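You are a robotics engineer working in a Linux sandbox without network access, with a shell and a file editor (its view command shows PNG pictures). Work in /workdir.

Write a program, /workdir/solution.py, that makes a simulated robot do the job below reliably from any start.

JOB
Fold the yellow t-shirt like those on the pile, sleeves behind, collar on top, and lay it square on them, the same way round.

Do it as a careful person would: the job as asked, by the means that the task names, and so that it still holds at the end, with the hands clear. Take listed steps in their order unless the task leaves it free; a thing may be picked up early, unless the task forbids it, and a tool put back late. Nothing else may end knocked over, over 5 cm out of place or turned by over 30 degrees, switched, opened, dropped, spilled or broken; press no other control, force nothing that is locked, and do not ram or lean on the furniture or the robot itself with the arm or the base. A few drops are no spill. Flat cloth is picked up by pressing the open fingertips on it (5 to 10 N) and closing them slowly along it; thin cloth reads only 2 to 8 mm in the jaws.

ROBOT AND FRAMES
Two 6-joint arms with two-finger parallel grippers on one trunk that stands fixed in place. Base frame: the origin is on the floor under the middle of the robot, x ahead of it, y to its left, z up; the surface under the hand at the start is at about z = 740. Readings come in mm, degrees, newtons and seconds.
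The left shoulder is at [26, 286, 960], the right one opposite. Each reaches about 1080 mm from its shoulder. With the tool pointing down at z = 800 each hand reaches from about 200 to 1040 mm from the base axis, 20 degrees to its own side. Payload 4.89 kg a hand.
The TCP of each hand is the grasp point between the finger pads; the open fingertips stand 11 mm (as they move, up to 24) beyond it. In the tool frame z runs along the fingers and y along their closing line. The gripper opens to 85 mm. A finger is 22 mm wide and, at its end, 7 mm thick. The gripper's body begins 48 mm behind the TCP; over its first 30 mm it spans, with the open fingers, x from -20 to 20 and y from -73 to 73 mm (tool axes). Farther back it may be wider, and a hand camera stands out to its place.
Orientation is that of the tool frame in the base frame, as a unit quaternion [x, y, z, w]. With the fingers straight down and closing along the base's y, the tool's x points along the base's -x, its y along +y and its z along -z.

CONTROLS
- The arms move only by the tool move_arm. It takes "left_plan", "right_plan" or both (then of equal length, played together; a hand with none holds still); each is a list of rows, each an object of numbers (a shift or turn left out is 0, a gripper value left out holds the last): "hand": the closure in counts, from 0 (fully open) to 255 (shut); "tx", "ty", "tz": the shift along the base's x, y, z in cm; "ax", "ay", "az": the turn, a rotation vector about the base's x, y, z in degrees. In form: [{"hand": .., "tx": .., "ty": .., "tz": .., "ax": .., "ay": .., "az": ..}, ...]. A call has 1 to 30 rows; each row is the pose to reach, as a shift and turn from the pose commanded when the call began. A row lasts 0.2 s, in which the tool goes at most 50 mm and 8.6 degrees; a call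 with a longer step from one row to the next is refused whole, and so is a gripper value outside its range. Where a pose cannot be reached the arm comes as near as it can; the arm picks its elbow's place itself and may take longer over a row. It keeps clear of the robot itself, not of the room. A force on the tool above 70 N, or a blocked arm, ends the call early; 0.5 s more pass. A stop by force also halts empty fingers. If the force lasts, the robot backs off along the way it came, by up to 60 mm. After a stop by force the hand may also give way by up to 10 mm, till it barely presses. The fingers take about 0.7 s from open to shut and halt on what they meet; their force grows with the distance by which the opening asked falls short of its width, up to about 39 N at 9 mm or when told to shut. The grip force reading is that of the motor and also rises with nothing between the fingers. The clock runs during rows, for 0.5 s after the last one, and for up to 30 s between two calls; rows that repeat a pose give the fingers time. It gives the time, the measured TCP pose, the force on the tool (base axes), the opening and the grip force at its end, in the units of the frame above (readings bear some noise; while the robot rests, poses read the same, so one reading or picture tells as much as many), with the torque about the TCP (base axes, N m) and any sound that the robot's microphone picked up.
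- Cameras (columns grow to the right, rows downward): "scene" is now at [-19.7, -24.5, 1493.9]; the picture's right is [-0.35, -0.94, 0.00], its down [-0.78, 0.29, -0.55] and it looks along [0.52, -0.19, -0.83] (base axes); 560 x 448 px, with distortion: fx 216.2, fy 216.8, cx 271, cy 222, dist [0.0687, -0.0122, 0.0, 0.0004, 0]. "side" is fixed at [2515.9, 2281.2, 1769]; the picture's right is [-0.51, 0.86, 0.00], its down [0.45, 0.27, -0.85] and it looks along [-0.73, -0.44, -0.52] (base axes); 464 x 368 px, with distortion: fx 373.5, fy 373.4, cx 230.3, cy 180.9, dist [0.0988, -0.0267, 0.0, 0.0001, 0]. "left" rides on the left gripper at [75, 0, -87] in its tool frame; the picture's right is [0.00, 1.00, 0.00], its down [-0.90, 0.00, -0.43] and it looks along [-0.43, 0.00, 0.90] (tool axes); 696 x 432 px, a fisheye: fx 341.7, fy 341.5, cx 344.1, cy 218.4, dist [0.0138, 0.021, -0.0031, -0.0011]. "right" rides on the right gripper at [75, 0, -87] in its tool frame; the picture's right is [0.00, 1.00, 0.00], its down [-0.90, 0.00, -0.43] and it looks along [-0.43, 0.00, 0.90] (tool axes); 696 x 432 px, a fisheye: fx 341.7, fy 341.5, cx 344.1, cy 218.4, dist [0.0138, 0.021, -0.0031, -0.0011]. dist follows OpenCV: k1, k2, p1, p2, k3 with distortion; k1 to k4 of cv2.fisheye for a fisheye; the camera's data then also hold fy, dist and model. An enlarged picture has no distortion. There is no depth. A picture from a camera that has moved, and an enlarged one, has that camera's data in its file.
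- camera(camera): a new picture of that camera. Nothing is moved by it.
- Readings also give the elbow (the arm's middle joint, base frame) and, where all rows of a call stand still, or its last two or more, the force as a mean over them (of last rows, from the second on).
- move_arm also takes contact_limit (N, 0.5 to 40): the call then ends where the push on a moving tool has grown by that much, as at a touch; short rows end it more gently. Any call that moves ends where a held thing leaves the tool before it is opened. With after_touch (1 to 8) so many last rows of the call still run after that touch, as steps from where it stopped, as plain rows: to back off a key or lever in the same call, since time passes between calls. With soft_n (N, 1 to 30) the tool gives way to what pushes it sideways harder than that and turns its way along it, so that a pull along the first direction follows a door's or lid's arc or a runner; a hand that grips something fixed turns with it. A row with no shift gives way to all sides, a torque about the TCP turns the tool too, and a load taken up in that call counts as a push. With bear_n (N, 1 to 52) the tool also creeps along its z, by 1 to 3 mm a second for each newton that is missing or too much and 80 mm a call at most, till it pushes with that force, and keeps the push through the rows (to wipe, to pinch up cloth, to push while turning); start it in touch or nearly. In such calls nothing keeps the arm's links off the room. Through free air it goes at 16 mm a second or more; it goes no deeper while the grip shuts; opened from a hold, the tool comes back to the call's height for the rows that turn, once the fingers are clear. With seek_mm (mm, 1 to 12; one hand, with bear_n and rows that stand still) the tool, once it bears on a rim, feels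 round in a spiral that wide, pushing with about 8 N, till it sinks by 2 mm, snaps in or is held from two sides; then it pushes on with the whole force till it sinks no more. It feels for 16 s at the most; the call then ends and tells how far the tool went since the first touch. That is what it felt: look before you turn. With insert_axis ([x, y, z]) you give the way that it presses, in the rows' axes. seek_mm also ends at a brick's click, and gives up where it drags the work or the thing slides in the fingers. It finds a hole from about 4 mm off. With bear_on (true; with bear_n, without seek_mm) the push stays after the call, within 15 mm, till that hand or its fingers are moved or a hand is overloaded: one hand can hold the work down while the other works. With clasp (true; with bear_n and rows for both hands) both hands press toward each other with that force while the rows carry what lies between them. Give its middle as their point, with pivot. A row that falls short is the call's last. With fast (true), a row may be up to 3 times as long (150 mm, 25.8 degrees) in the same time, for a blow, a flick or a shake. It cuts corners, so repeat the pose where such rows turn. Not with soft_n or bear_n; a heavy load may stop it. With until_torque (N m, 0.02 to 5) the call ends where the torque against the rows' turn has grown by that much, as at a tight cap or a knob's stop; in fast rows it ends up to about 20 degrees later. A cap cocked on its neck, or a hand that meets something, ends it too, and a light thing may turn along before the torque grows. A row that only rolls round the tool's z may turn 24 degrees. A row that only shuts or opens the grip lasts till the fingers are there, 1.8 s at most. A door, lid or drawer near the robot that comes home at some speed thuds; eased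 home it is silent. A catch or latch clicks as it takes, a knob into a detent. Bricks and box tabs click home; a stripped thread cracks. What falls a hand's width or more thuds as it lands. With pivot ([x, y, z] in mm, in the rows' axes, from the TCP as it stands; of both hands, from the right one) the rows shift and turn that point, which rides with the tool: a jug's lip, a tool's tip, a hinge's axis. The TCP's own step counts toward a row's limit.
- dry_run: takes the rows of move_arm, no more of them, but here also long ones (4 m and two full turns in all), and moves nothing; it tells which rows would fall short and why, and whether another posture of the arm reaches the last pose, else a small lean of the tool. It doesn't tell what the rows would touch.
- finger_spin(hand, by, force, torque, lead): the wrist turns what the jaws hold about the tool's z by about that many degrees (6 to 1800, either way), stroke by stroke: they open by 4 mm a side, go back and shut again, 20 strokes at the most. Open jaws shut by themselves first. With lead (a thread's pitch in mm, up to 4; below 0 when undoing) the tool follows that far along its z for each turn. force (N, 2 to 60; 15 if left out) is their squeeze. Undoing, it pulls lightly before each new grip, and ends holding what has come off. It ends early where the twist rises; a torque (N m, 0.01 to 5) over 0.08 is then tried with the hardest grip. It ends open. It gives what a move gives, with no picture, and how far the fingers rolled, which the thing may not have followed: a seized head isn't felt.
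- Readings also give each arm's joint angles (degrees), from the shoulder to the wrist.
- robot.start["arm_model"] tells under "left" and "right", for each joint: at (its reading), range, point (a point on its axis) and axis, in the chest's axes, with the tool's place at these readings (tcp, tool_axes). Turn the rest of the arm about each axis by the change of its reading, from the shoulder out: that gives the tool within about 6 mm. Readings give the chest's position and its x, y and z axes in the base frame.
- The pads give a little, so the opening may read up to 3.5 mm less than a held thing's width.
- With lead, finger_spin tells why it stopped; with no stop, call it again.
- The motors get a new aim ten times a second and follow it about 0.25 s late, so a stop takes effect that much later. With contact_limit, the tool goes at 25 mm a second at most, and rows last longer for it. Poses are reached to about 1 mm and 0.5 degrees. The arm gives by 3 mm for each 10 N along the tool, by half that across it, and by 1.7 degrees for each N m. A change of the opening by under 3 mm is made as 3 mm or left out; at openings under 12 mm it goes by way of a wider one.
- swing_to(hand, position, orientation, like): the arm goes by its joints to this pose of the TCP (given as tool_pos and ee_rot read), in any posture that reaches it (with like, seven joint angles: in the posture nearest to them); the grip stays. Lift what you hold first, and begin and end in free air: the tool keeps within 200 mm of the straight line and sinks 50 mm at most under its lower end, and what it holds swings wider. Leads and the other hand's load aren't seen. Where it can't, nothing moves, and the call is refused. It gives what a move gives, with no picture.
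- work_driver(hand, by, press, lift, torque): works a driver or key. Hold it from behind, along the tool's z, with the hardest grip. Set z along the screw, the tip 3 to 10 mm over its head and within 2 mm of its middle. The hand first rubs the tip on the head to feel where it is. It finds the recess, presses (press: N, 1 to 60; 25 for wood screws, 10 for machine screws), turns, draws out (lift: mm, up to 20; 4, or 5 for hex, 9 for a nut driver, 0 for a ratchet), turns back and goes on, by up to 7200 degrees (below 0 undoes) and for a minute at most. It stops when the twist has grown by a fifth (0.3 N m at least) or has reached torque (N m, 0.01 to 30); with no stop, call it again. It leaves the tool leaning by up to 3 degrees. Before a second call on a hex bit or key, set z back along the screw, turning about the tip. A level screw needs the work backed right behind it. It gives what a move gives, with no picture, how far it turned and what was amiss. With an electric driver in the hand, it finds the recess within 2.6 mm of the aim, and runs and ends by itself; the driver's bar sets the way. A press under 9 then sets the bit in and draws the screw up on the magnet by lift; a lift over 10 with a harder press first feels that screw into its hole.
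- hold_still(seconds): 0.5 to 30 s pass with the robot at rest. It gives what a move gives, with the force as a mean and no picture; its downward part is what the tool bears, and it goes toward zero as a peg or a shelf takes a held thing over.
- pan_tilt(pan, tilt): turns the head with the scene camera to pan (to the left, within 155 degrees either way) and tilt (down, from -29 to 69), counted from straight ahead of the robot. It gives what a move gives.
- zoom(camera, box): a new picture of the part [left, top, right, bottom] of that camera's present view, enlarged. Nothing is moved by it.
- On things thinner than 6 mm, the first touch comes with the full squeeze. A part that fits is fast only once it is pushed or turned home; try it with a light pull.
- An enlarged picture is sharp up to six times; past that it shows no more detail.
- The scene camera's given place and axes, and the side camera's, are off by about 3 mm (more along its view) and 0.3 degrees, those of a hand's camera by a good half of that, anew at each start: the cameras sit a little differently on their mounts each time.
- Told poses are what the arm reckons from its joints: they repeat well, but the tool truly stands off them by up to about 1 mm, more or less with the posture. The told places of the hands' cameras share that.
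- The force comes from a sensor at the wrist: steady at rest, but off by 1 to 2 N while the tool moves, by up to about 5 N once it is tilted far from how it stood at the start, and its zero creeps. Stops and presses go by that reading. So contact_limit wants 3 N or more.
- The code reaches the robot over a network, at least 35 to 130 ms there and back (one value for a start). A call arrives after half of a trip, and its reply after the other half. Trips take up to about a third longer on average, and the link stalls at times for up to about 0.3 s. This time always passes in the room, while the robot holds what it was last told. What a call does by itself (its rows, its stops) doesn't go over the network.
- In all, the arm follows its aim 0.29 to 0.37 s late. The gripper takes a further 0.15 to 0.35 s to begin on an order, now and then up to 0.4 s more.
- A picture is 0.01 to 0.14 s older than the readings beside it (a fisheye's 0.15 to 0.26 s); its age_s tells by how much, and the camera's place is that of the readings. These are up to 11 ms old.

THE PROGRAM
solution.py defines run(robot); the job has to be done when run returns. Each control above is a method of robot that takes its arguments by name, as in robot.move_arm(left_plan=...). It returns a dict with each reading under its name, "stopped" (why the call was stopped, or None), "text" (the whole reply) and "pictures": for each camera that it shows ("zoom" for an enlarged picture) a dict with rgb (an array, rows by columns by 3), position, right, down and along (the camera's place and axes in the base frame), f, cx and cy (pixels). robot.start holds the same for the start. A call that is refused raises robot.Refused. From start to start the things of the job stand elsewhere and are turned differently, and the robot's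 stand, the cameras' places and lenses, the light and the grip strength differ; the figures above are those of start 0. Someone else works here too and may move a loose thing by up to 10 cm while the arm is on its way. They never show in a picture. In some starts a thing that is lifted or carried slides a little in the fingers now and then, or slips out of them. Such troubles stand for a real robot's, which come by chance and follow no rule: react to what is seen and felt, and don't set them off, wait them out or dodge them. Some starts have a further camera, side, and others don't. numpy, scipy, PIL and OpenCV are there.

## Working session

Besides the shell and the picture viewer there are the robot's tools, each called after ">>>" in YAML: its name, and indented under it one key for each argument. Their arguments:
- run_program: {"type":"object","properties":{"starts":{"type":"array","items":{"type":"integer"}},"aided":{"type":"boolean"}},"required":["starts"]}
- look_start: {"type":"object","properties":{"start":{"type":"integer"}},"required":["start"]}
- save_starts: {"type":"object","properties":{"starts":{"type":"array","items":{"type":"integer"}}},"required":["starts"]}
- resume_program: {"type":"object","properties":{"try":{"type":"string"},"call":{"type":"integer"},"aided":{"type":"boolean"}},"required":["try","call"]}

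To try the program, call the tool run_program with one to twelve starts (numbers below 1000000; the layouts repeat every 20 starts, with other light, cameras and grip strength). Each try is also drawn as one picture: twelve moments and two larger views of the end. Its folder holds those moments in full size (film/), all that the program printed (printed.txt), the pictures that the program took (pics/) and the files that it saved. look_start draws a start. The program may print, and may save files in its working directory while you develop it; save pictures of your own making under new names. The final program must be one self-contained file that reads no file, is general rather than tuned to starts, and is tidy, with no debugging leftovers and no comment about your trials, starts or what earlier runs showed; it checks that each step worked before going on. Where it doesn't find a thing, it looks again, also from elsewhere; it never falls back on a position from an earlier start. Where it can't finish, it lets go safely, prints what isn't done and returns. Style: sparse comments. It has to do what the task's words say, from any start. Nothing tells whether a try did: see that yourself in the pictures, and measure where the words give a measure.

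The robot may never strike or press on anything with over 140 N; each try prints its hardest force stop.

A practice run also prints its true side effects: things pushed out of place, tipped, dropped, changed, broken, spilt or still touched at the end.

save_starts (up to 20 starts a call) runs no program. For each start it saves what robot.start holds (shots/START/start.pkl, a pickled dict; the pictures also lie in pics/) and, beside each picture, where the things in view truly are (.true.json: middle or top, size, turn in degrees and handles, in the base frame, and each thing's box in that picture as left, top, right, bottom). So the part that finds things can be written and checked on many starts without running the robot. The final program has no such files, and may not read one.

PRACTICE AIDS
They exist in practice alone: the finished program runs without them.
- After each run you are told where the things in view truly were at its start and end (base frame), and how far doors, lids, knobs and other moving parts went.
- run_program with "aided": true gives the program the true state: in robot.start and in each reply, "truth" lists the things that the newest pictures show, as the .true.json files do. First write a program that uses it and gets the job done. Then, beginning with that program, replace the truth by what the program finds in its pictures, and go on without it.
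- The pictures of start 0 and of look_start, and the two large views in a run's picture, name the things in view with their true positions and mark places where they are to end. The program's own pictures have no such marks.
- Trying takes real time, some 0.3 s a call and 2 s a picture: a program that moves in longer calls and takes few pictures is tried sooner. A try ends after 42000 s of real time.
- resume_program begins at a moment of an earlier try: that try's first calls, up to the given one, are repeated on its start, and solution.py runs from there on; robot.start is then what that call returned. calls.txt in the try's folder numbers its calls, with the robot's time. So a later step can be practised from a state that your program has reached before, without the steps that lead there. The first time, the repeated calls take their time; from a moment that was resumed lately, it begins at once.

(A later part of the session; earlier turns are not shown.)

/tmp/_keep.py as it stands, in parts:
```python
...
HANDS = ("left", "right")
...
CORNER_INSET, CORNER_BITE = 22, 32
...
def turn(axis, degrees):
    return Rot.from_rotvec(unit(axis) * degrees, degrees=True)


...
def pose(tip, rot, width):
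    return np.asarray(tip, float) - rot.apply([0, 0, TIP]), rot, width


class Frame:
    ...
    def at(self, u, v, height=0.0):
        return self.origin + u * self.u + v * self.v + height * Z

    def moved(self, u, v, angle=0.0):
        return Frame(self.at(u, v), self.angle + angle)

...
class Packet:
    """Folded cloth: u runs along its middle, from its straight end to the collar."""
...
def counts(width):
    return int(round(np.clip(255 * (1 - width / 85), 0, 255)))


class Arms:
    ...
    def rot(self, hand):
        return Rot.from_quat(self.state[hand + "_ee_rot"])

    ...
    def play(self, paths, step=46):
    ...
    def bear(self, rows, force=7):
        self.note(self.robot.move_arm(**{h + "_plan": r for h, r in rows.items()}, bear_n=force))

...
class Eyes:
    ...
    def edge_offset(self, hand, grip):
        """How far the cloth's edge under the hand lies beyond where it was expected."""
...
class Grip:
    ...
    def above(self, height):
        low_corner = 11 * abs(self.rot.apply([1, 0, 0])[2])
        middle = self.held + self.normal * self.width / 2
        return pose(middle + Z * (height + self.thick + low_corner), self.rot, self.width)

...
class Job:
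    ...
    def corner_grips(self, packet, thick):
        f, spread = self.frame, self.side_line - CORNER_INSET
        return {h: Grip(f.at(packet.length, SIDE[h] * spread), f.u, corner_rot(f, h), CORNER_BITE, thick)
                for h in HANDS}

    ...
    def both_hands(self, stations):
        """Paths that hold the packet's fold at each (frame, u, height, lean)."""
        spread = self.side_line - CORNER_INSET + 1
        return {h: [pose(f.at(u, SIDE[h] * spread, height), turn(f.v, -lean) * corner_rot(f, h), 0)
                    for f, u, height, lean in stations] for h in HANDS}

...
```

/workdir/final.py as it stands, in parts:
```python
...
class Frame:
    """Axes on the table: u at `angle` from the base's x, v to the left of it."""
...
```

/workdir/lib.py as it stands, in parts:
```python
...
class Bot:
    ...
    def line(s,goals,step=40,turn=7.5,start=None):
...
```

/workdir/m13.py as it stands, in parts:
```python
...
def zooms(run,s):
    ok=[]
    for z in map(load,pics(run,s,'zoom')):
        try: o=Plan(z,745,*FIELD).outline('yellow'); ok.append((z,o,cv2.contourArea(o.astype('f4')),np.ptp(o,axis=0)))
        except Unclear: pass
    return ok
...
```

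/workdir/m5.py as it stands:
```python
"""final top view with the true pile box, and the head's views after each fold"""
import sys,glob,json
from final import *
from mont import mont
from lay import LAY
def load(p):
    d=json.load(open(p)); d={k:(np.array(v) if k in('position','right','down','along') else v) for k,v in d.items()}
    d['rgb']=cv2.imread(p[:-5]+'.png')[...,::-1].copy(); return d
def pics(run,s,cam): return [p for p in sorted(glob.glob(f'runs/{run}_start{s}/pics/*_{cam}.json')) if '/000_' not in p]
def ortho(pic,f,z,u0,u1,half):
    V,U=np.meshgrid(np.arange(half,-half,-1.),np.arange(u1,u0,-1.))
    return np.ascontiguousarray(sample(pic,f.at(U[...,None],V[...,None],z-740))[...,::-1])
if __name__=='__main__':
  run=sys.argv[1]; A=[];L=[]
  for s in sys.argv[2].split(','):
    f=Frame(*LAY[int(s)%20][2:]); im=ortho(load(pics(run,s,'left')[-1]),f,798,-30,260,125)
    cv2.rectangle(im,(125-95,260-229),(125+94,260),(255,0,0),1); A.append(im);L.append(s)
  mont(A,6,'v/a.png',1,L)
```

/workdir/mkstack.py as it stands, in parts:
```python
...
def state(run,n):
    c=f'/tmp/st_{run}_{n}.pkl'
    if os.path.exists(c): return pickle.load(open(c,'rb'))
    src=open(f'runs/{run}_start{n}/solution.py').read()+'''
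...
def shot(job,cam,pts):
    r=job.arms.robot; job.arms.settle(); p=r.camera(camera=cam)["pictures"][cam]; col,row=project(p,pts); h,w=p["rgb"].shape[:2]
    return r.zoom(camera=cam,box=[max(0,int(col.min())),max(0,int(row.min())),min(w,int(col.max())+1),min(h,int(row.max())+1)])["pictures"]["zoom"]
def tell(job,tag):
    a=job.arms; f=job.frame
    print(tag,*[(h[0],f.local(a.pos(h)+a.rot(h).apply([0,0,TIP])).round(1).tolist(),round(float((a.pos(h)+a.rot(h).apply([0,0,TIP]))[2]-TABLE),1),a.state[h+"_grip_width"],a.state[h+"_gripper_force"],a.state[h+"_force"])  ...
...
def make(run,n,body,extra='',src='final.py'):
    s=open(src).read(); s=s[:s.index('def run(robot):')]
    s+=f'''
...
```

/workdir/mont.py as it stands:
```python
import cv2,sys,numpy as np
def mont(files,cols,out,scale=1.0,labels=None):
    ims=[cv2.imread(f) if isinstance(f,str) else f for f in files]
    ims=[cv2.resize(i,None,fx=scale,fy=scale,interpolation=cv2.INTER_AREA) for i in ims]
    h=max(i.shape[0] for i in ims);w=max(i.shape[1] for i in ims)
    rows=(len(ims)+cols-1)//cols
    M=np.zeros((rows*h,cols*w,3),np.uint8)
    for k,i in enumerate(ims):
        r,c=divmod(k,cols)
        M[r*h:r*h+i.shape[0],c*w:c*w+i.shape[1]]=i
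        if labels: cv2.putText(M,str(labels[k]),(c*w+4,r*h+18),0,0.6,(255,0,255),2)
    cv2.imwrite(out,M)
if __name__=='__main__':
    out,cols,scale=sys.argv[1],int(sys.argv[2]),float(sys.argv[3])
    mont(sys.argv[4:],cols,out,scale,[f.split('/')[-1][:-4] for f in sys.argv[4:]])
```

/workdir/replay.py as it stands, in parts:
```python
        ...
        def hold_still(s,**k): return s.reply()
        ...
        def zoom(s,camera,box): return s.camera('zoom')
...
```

View /workdir/v/a.png

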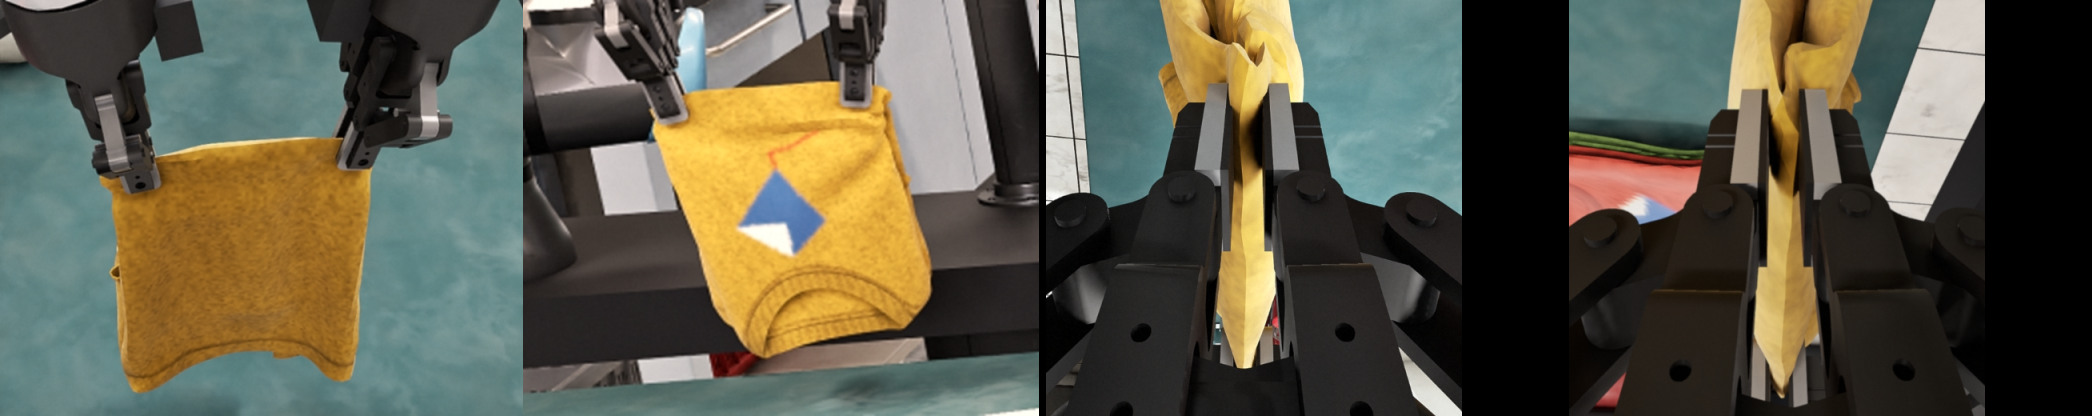

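```bash
cd /workdir && cat > x1.py <<'E'
import mkstack,sys
EXTRA='''
def peek(job,tag):
    r=job.arms.robot; r.hold_still(seconds=0.5); tell(job,tag)
    for h in HANDS: r.zoom(camera=h,box=[254,200,434,380])
'''
mkstack.make('072','713','''
    class P: pass
    P.length=length
    grips=job.corner_grips(P,7)
    for h,g in grips.items(): g.edge += job.eyes.edge_offset(h,g)*g.normal
    a.play({h:[g.above(z) for z in (35,12,2)] for h,g in grips.items()})
    a.bear({h:[{"tz":0.0}]*3 for h in grips}); peek(job,"down")
    last=44.5
    for w in (32,20,0):
        rows={}
        for h,g in grips.items():
            s=-g.normal*(last-max(w,4))/20
            rows[h]=[{"hand":counts(last+(w-last)*t),"tx":s[0]*t,"ty":s[1]*t} for t in ((0.5,1) if w else (0.4,1,1,1))]
        a.bear(rows); last=w; peek(job,"w %d"%w)
    shot(job,"side",[f.at(u,v,z) for u in (120,250) for v in (-110,110) for z in (0,50)])
    hang=length-CORNER_BITE; clear=hang+job.pile_height+35
    lift=[(f,hang*(1-0.8*t),hang*t+25*min(1,3*t),0) for t in np.arange(1,9)/8]
    a.play(job.both_hands([(f,hang,12,0),*lift,(f,0.2*hang,clear,0)])); tell(job,"hang")
    pts=[f.at(u,v,z) for u in (0,90) for v in (-120,120) for z in (50,340)]
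    shot(job,'scene',pts); shot(job,'side',pts)
''',EXTRA)
E
python3 x1.py
```

```text
(no output)
```

>>> resume_program:
  try: "072_start713"
  call: 100

```text
start 713: the program ran to its end; ended at 111 s after 29 calls; force stops 0; side effects: child tee is still touched; picture: runs/074_start713/film.png
truly, at the start (base frame, mm): yellow t-shirt middle [589.0, -147.0, 742.0], its own corners (two of the hem, then the upper outer ends) [[804.0, 40.0, 742.0], [835.0, -292.0, 742.0], [498.0, -409.0, 743.0], [451.0, 93.0, 743.0]], the middle of its top edge [387.0, -166.0, 742.0], 100% lying open; folded t-shirt middle [499.0, 282.0, 771.0], turned -87.0 degrees; folded t-shirt middle [510.0, 287.0, 750.0], turned -90.0 degrees; jam jar middle [593.0, -509.0, 773.0], turned -90.0 degrees; jam jar middle [514.0, -552.0, 773.0], turned -90.0 degrees; jam jar middle [593.0, -595.0, 773.0], turned -90.0 degrees; washing basket middle [840.0, 265.0, 777.0], turned -88.0 degrees; jar clip middle [438.0, -514.0, 760.0], turned -84.0 degrees; jam jar middle [514.0, -638.0, 773.0], turned -90.0 degrees
truly, at the end (base frame, mm): yellow t-shirt middle [383.0, -35.0, 933.0], its own corners (two of the hem, then the upper outer ends) [[364.0, -8.0, 826.0], [373.0, -78.0, 818.0], [353.0, 32.0, 928.0], [398.0, -97.0, 894.0]], the middle of its top edge [392.0, -25.0, 817.0], 8% lying open; folded t-shirt middle [499.0, 282.0, 771.0], turned -87.0 degrees; folded t-shirt middle [510.0, 287.0, 750.0], turned -90.0 degrees
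down ('l', [211.2, 61.8], 8.8, 45.2, 0.4, [0.2, 0.5, 4.5]) ('r', [215.0, -61.7], 8.1, 44.8, 0.8, [-0.1, -0.1, 3.4])
w 32 ('l', [205.0, 62.1], 9.6, 32.0, 0.1, [1.5, 0.3, 4.8]) ('r', [208.8, -61.9], 8.8, 31.6, 0.0, [0.8, 0.5, 3.4])
w 20 ('l', [198.8, 62.2], 10.0, 20.0, 1.4, [-0.1, 0.3, 8.5]) ('r', [202.9, -61.8], 9.0, 18.8, 1.8, [0.0, -0.2, 7.2])
w 0 ('l', [190.9, 61.8], 10.5, 7.6, 24.0, [1.6, 0.3, 7.3]) ('r', [195.5, -61.4], 9.3, 8.0, 18.0, [1.7, 1.0, 7.1])
hang ('l', [38.8, 64.0], 269.9, 7.2, 23.8, [0.1, -1.4, -0.3]) ('r', [38.6, -63.5], 269.1, 7.2, 15.5, [0.1, 1.5, -0.4])
```

```bash
cd /workdir; cp final.py solution.py; cat > zs.py <<'E'
import glob,cv2,sys
from mont import mont
z=[p for d in sys.argv[3:] for p in sorted(glob.glob(f'runs/{d}*/pics/*_zoom.png'))]
H=int(sys.argv[2])
def fit(p):
    im=cv2.imread(p); k=H/max(im.shape[:2]); return cv2.resize(im,None,fx=k,fy=k,interpolation=cv2.INTER_AREA)
mont([fit(p) for p in z],int(sys.argv[1]),'v/a.png',1)
E
python3 zs.py 4 380 074
```

```text
(no output)
```

View /workdir/v/a.png

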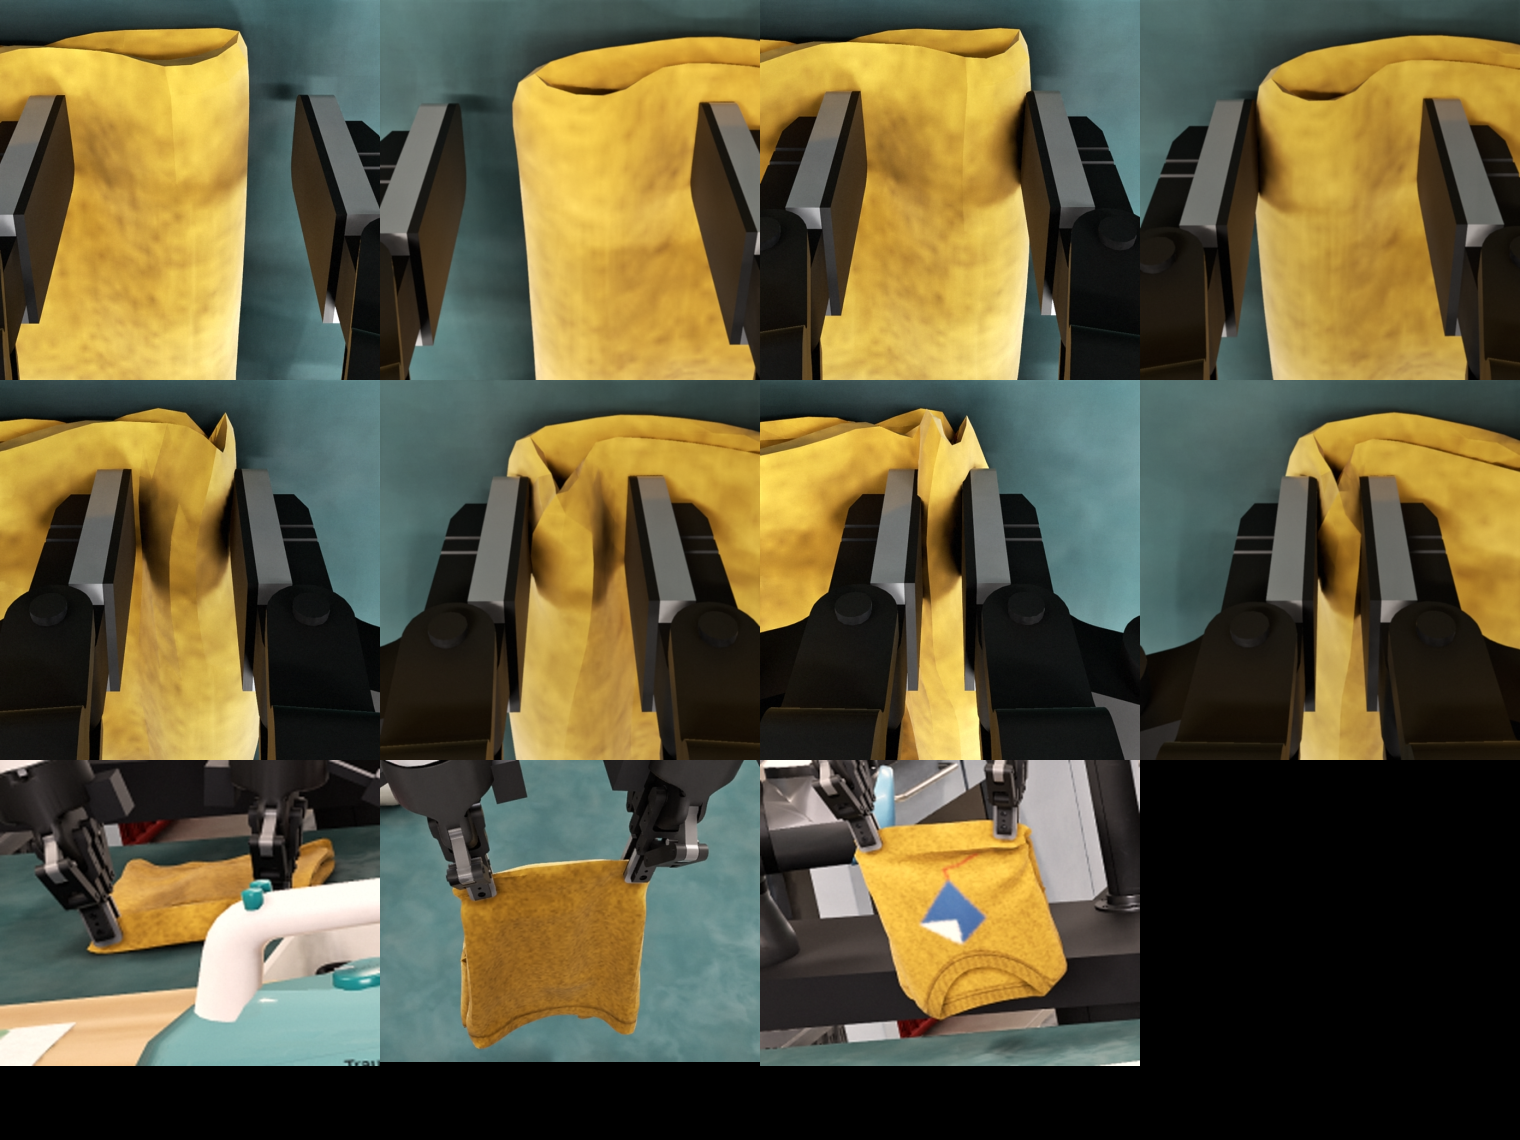

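```bash
cd /workdir && cat > x2.py <<'E'
import mkstack,sys
EXTRA='''
def peek(job,tag):
    r=job.arms.robot; r.hold_still(seconds=0.5); tell(job,tag)
    for h in HANDS: r.zoom(camera=h,box=[254,200,434,380])
def at(g,width,height,step,cap):
    lean=min(cap,np.degrees(np.arcsin(min(1,step/(width+7)))))
    r=turn(np.cross(Z,g.normal),lean); low=11*abs(g.rot.apply([1,0,0])[2])
    return pose(g.held+Z*(height+g.thick+low)+r.apply(g.normal)*max(width,4)/2,r*g.rot,width)
def pinch(job,grips,step,cap,force=7):
    a=job.arms
    a.play({h:[at(g,g.width,z,step,cap) for z in (35,12,2)] for h,g in grips.items()})
    a.bear({h:[{"tz":0.0}]*3 for h in grips},force); tell(job,"down")
    rows={}
    for h,g in grips.items():
        p0,r0,_=at(g,g.width,0,step,cap); rows[h]=[]
        for w in [*np.linspace(g.width,13,5)[1:],0,0,0]:
            p,r,_=at(g,w,0,step,cap)
            rows[h].append(dict(zip(("tx","ty","tz","ax","ay","az"),np.r_[(p-p0)/10,(r*r0.inv()).as_rotvec(degrees=True)].round(3).tolist()),hand=counts(w)))
    a.bear(rows,force); peek(job,"shut")
'''
def make(run,n,step,cap,bite=32,force=7,pre=''):
    mkstack.make(run,n,f'''
    class P: pass
    P.length=length
    grips=job.corner_grips(P,7)
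    for h,g in grips.items(): g.edge += job.eyes.edge_offset(h,g)*g.normal; g.bite={bite}
{pre}
    pinch(job,grips,{step},{cap},{force})
    hang=length-CORNER_BITE; clear=hang+job.pile_height+35
    lift=[(f,hang*(1-0.8*t),hang*t+25*min(1,3*t),0) for t in np.arange(1,9)/8]
    a.play(job.both_hands([(f,hang,12,0),*lift,(f,0.2*hang,clear,0)])); tell(job,"hang")
    pts=[f.at(u,v,z) for u in (0,90) for v in (-120,120) for z in (50,340)]
    shot(job,'scene',pts); shot(job,'side',pts)
''',EXTRA)
if __name__=='__main__': make(sys.argv[1],sys.argv[2],*map(float,sys.argv[3:]))
E
python3 x2.py 072 713 7 22
```

```text
(no output)
```

>>> resume_program:
  try: "072_start713"
  call: 100

```text
start 713: the program ran to its end; ended at 103 s after 15 calls; force stops 0; side effects: child tee is still touched; picture: runs/075_start713/film.png
truly, at the start (base frame, mm): yellow t-shirt middle [589.0, -147.0, 742.0], its own corners (two of the hem, then the upper outer ends) [[804.0, 40.0, 742.0], [835.0, -292.0, 742.0], [498.0, -409.0, 743.0], [451.0, 93.0, 743.0]], the middle of its top edge [387.0, -166.0, 742.0], 100% lying open; folded t-shirt middle [499.0, 282.0, 771.0], turned -87.0 degrees; folded t-shirt middle [510.0, 287.0, 750.0], turned -90.0 degrees; jam jar middle [593.0, -509.0, 773.0], turned -90.0 degrees; jam jar middle [514.0, -552.0, 773.0], turned -90.0 degrees; jam jar middle [593.0, -595.0, 773.0], turned -90.0 degrees; washing basket middle [840.0, 265.0, 777.0], turned -88.0 degrees; jar clip middle [438.0, -514.0, 760.0], turned -84.0 degrees; jam jar middle [514.0, -638.0, 773.0], turned -90.0 degrees
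truly, at the end (base frame, mm): yellow t-shirt middle [386.0, -35.0, 937.0], its own corners (two of the hem, then the upper outer ends) [[372.0, -14.0, 826.0], [373.0, -72.0, 818.0], [361.0, 33.0, 929.0], [399.0, -98.0, 903.0]], the middle of its top edge [397.0, -29.0, 824.0], 8% lying open; folded t-shirt middle [499.0, 282.0, 771.0], turned -87.0 degrees; folded t-shirt middle [510.0, 287.0, 750.0], turned -90.0 degrees
down ('l', [210.1, 61.8], 5.4, 44.8, 0.4, [0.2, 0.0, 4.0]) ('r', [214.2, -61.5], 4.2, 44.8, 0.0, [0.7, -0.3, 2.9])
shut ('l', [191.2, 61.7], 9.2, 7.6, 26.8, [0.6, -1.4, 6.2]) ('r', [194.6, -61.8], 7.9, 7.6, 23.3, [1.0, 1.3, 5.1])
hang ('l', [38.3, 63.6], 270.0, 7.6, 26.8, [0.0, -1.0, -0.3]) ('r', [38.3, -62.9], 269.7, 7.6, 22.2, [-0.2, 1.9, 0.5])
```

```bash
cd /workdir; cp final.py solution.py; python3 zs.py 4 380 075
```

```text
(no output)
```

View /workdir/v/a.png

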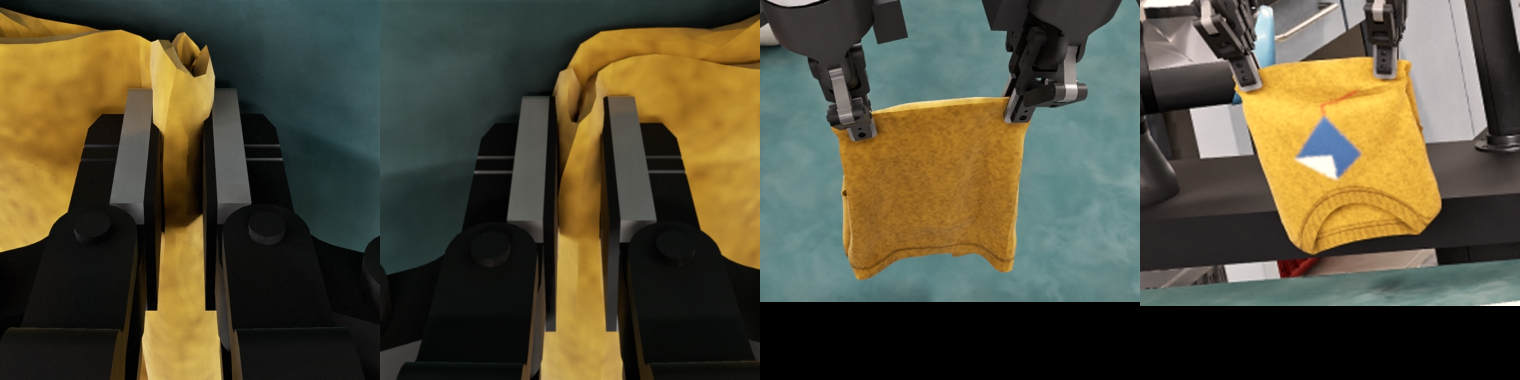

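```bash
cd /workdir && cat > m17.py <<'E'
"""open shirt, one side, strip and packet in the strip's frame"""
from m13 import *
run=sys.argv[1]; A=[];L=[]
for s in sys.argv[2].split(','):
    ok=zooms(run,s)
    i=[k for k,x in enumerate(ok) if x[3][1]<330 and x[3][0]>400][-1]; z,o,_,_=ok[i]
    st=Packet(o,180+LAY[int(s)%20][1]); g=st.frame.moved(st.length,0,180)
    p=[x for x in ok if x[3][0]<300 and x[2]>30000][-1][0]
    for q,h in ((ok[i-2][0],745),(z,745),(p,750)):
        im=ortho(q,g,h,-30,450,125); im=cv2.resize(im,None,fx=1.5,fy=1.5)
        for u in (0,216): cv2.line(im,(0,int((450-u)*1.5)),(375,int((450-u)*1.5)),(255,0,0),1)
        A.append(im); L.append(s)
mont(A,6,'v/a.png',0.8,L)
E
python3 m17.py 072 713,705,704,718
```

```text
(no output)
```

View /workdir/v/a.png

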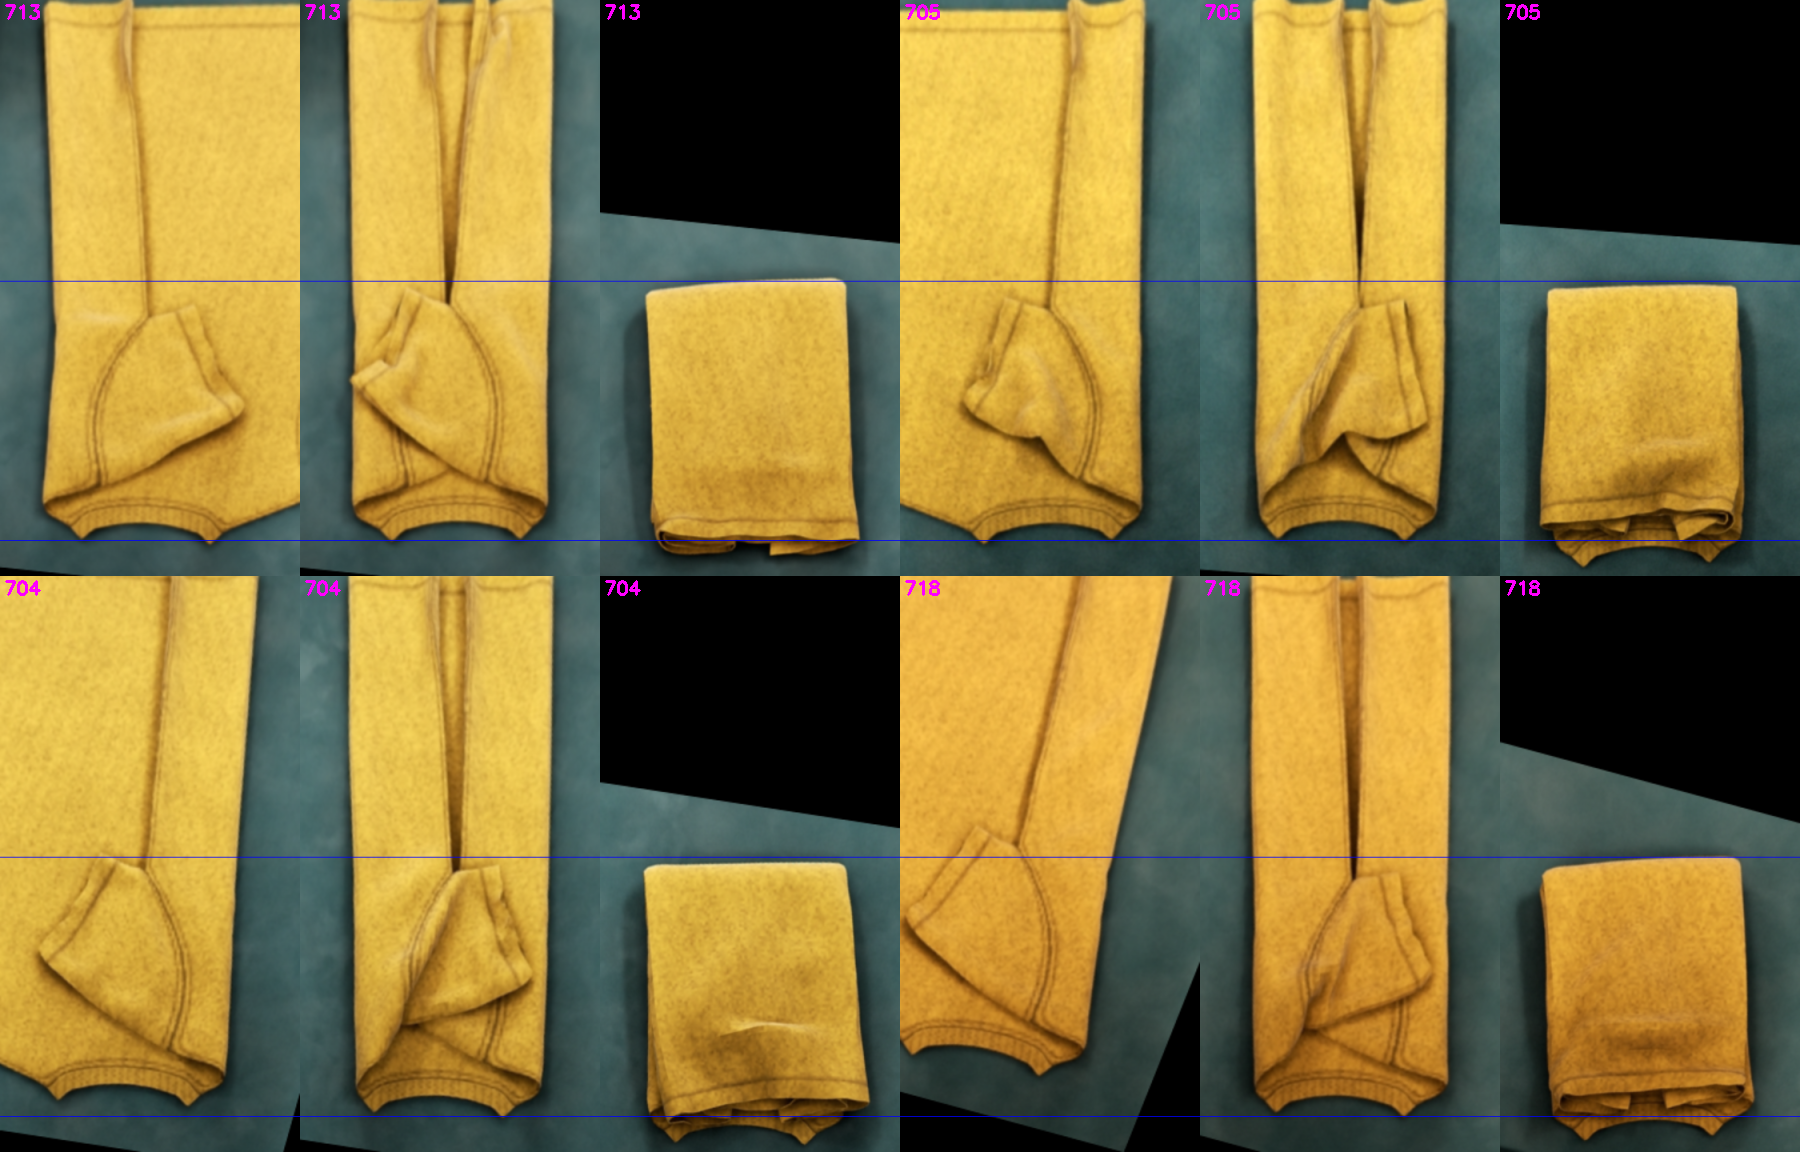

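```bash
cd /workdir && python3 -c "
import mkstack
from final import *
K=mkstack.state('072','713'); f=Frame(K[2],K[3]); print(K[1:],f.at(38.4,0),f.at(38.4,63),f.at(38.4,-63))"; python3 x2.py 072 713 7 22 22 5
```

```text
(39.59017273688221, [355.54852175283673, -45.70080364633782], 7.767054317645574, [-8.15526426750018, -3.4949758598485903, 4.798966425355502], 229.46905526298735) [393.59622919 -40.51120264 740.        ] [385.08204004  21.91081738 740.        ] [ 402.11041834 -102.93322266  740.        ]
```

>>> resume_program:
  try: "072_start713"
  call: 100

```text
start 713: the program ran to its end; ended at 104 s after 15 calls; force stops 0; side effects: child tee is still touched; picture: runs/076_start713/film.png
truly, at the start (base frame, mm): yellow t-shirt middle [589.0, -147.0, 742.0], its own corners (two of the hem, then the upper outer ends) [[804.0, 40.0, 742.0], [835.0, -292.0, 742.0], [498.0, -409.0, 743.0], [451.0, 93.0, 743.0]], the middle of its top edge [387.0, -166.0, 742.0], 100% lying open; folded t-shirt middle [499.0, 282.0, 771.0], turned -87.0 degrees; folded t-shirt middle [510.0, 287.0, 750.0], turned -90.0 degrees; jam jar middle [593.0, -509.0, 773.0], turned -90.0 degrees; jam jar middle [514.0, -552.0, 773.0], turned -90.0 degrees; jam jar middle [593.0, -595.0, 773.0], turned -90.0 degrees; washing basket middle [840.0, 265.0, 777.0], turned -88.0 degrees; jar clip middle [438.0, -514.0, 760.0], turned -84.0 degrees; jam jar middle [514.0, -638.0, 773.0], turned -90.0 degrees
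truly, at the end (base frame, mm): yellow t-shirt middle [393.0, -39.0, 923.0], its own corners (two of the hem, then the upper outer ends) [[383.0, -12.0, 812.0], [389.0, -75.0, 810.0], [376.0, 33.0, 900.0], [407.0, -109.0, 890.0]], the middle of its top edge [411.0, -42.0, 810.0], 7% lying open; folded t-shirt middle [499.0, 282.0, 771.0], turned -87.0 degrees; folded t-shirt middle [510.0, 287.0, 750.0], turned -90.0 degrees
down ('l', [215.7, 62.4], 6.9, 35.2, 0.5, [-0.4, -0.2, 4.2]) ('r', [219.9, -62.3], 6.7, 34.8, 0.1, [-0.3, -0.3, 2.4])
shut ('l', [201.0, 62.1], 9.4, 7.6, 12.1, [0.0, -1.1, 3.1]) ('r', [203.9, -62.2], 8.6, 6.8, 16.6, [0.6, 0.8, 3.2])
hang ('l', [38.9, 63.7], 271.3, 6.8, 10.0, [0.3, -0.4, -0.1]) ('r', [38.7, -63.0], 271.0, 6.4, 14.6, [0.3, 1.7, 0.4])
```

```bash
cd /workdir && python3 x2.py 072 713 7 22 44 7
```

```text
(no output)
```

>>> resume_program:
  try: "072_start713"
  call: 100

```text
start 713: the program ran to its end; ended at 103 s after 15 calls; force stops 0; side effects: child tee is still touched; picture: runs/077_start713/film.png
truly, at the start (base frame, mm): yellow t-shirt middle [589.0, -147.0, 742.0], its own corners (two of the hem, then the upper outer ends) [[804.0, 40.0, 742.0], [835.0, -292.0, 742.0], [498.0, -409.0, 743.0], [451.0, 93.0, 743.0]], the middle of its top edge [387.0, -166.0, 742.0], 100% lying open; folded t-shirt middle [499.0, 282.0, 771.0], turned -87.0 degrees; folded t-shirt middle [510.0, 287.0, 750.0], turned -90.0 degrees; jam jar middle [593.0, -509.0, 773.0], turned -90.0 degrees; jam jar middle [514.0, -552.0, 773.0], turned -90.0 degrees; jam jar middle [593.0, -595.0, 773.0], turned -90.0 degrees; washing basket middle [840.0, 265.0, 777.0], turned -88.0 degrees; jar clip middle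 [438.0, -514.0, 760.0], turned -84.0 degrees; jam jar middle [514.0, -638.0, 773.0], turned -90.0 degrees
truly, at the end (base frame, mm): yellow t-shirt middle [385.0, -36.0, 947.0], its own corners (two of the hem, then the upper outer ends) [[366.0, -11.0, 837.0], [373.0, -69.0, 831.0], [360.0, 34.0, 942.0], [401.0, -102.0, 912.0]], the middle of its top edge [385.0, -30.0, 836.0], 9% lying open; folded t-shirt middle [499.0, 282.0, 771.0], turned -87.0 degrees; folded t-shirt middle [510.0, 287.0, 750.0], turned -90.0 degrees
down ('l', [204.2, 61.3], 4.5, 56.8, 0.3, [0.0, 0.1, 2.9]) ('r', [208.5, -61.6], 4.3, 56.8, 0.1, [0.3, -0.1, 1.5])
shut ('l', [179.8, 61.8], 9.4, 9.6, 29.8, [0.5, -0.9, 6.6]) ('r', [182.9, -61.9], 7.7, 8.0, 24.6, [0.1, 1.3, 5.3])
hang ('l', [37.9, 63.8], 269.3, 9.2, 29.2, [-0.5, -1.3, -0.4]) ('r', [37.8, -63.0], 269.4, 8.0, 23.3, [0.1, 1.9, 0.2])
```

```bash
cd /workdir; cp final.py solution.py; python3 zs.py 4 380 076 077
```

```text
(no output)
```

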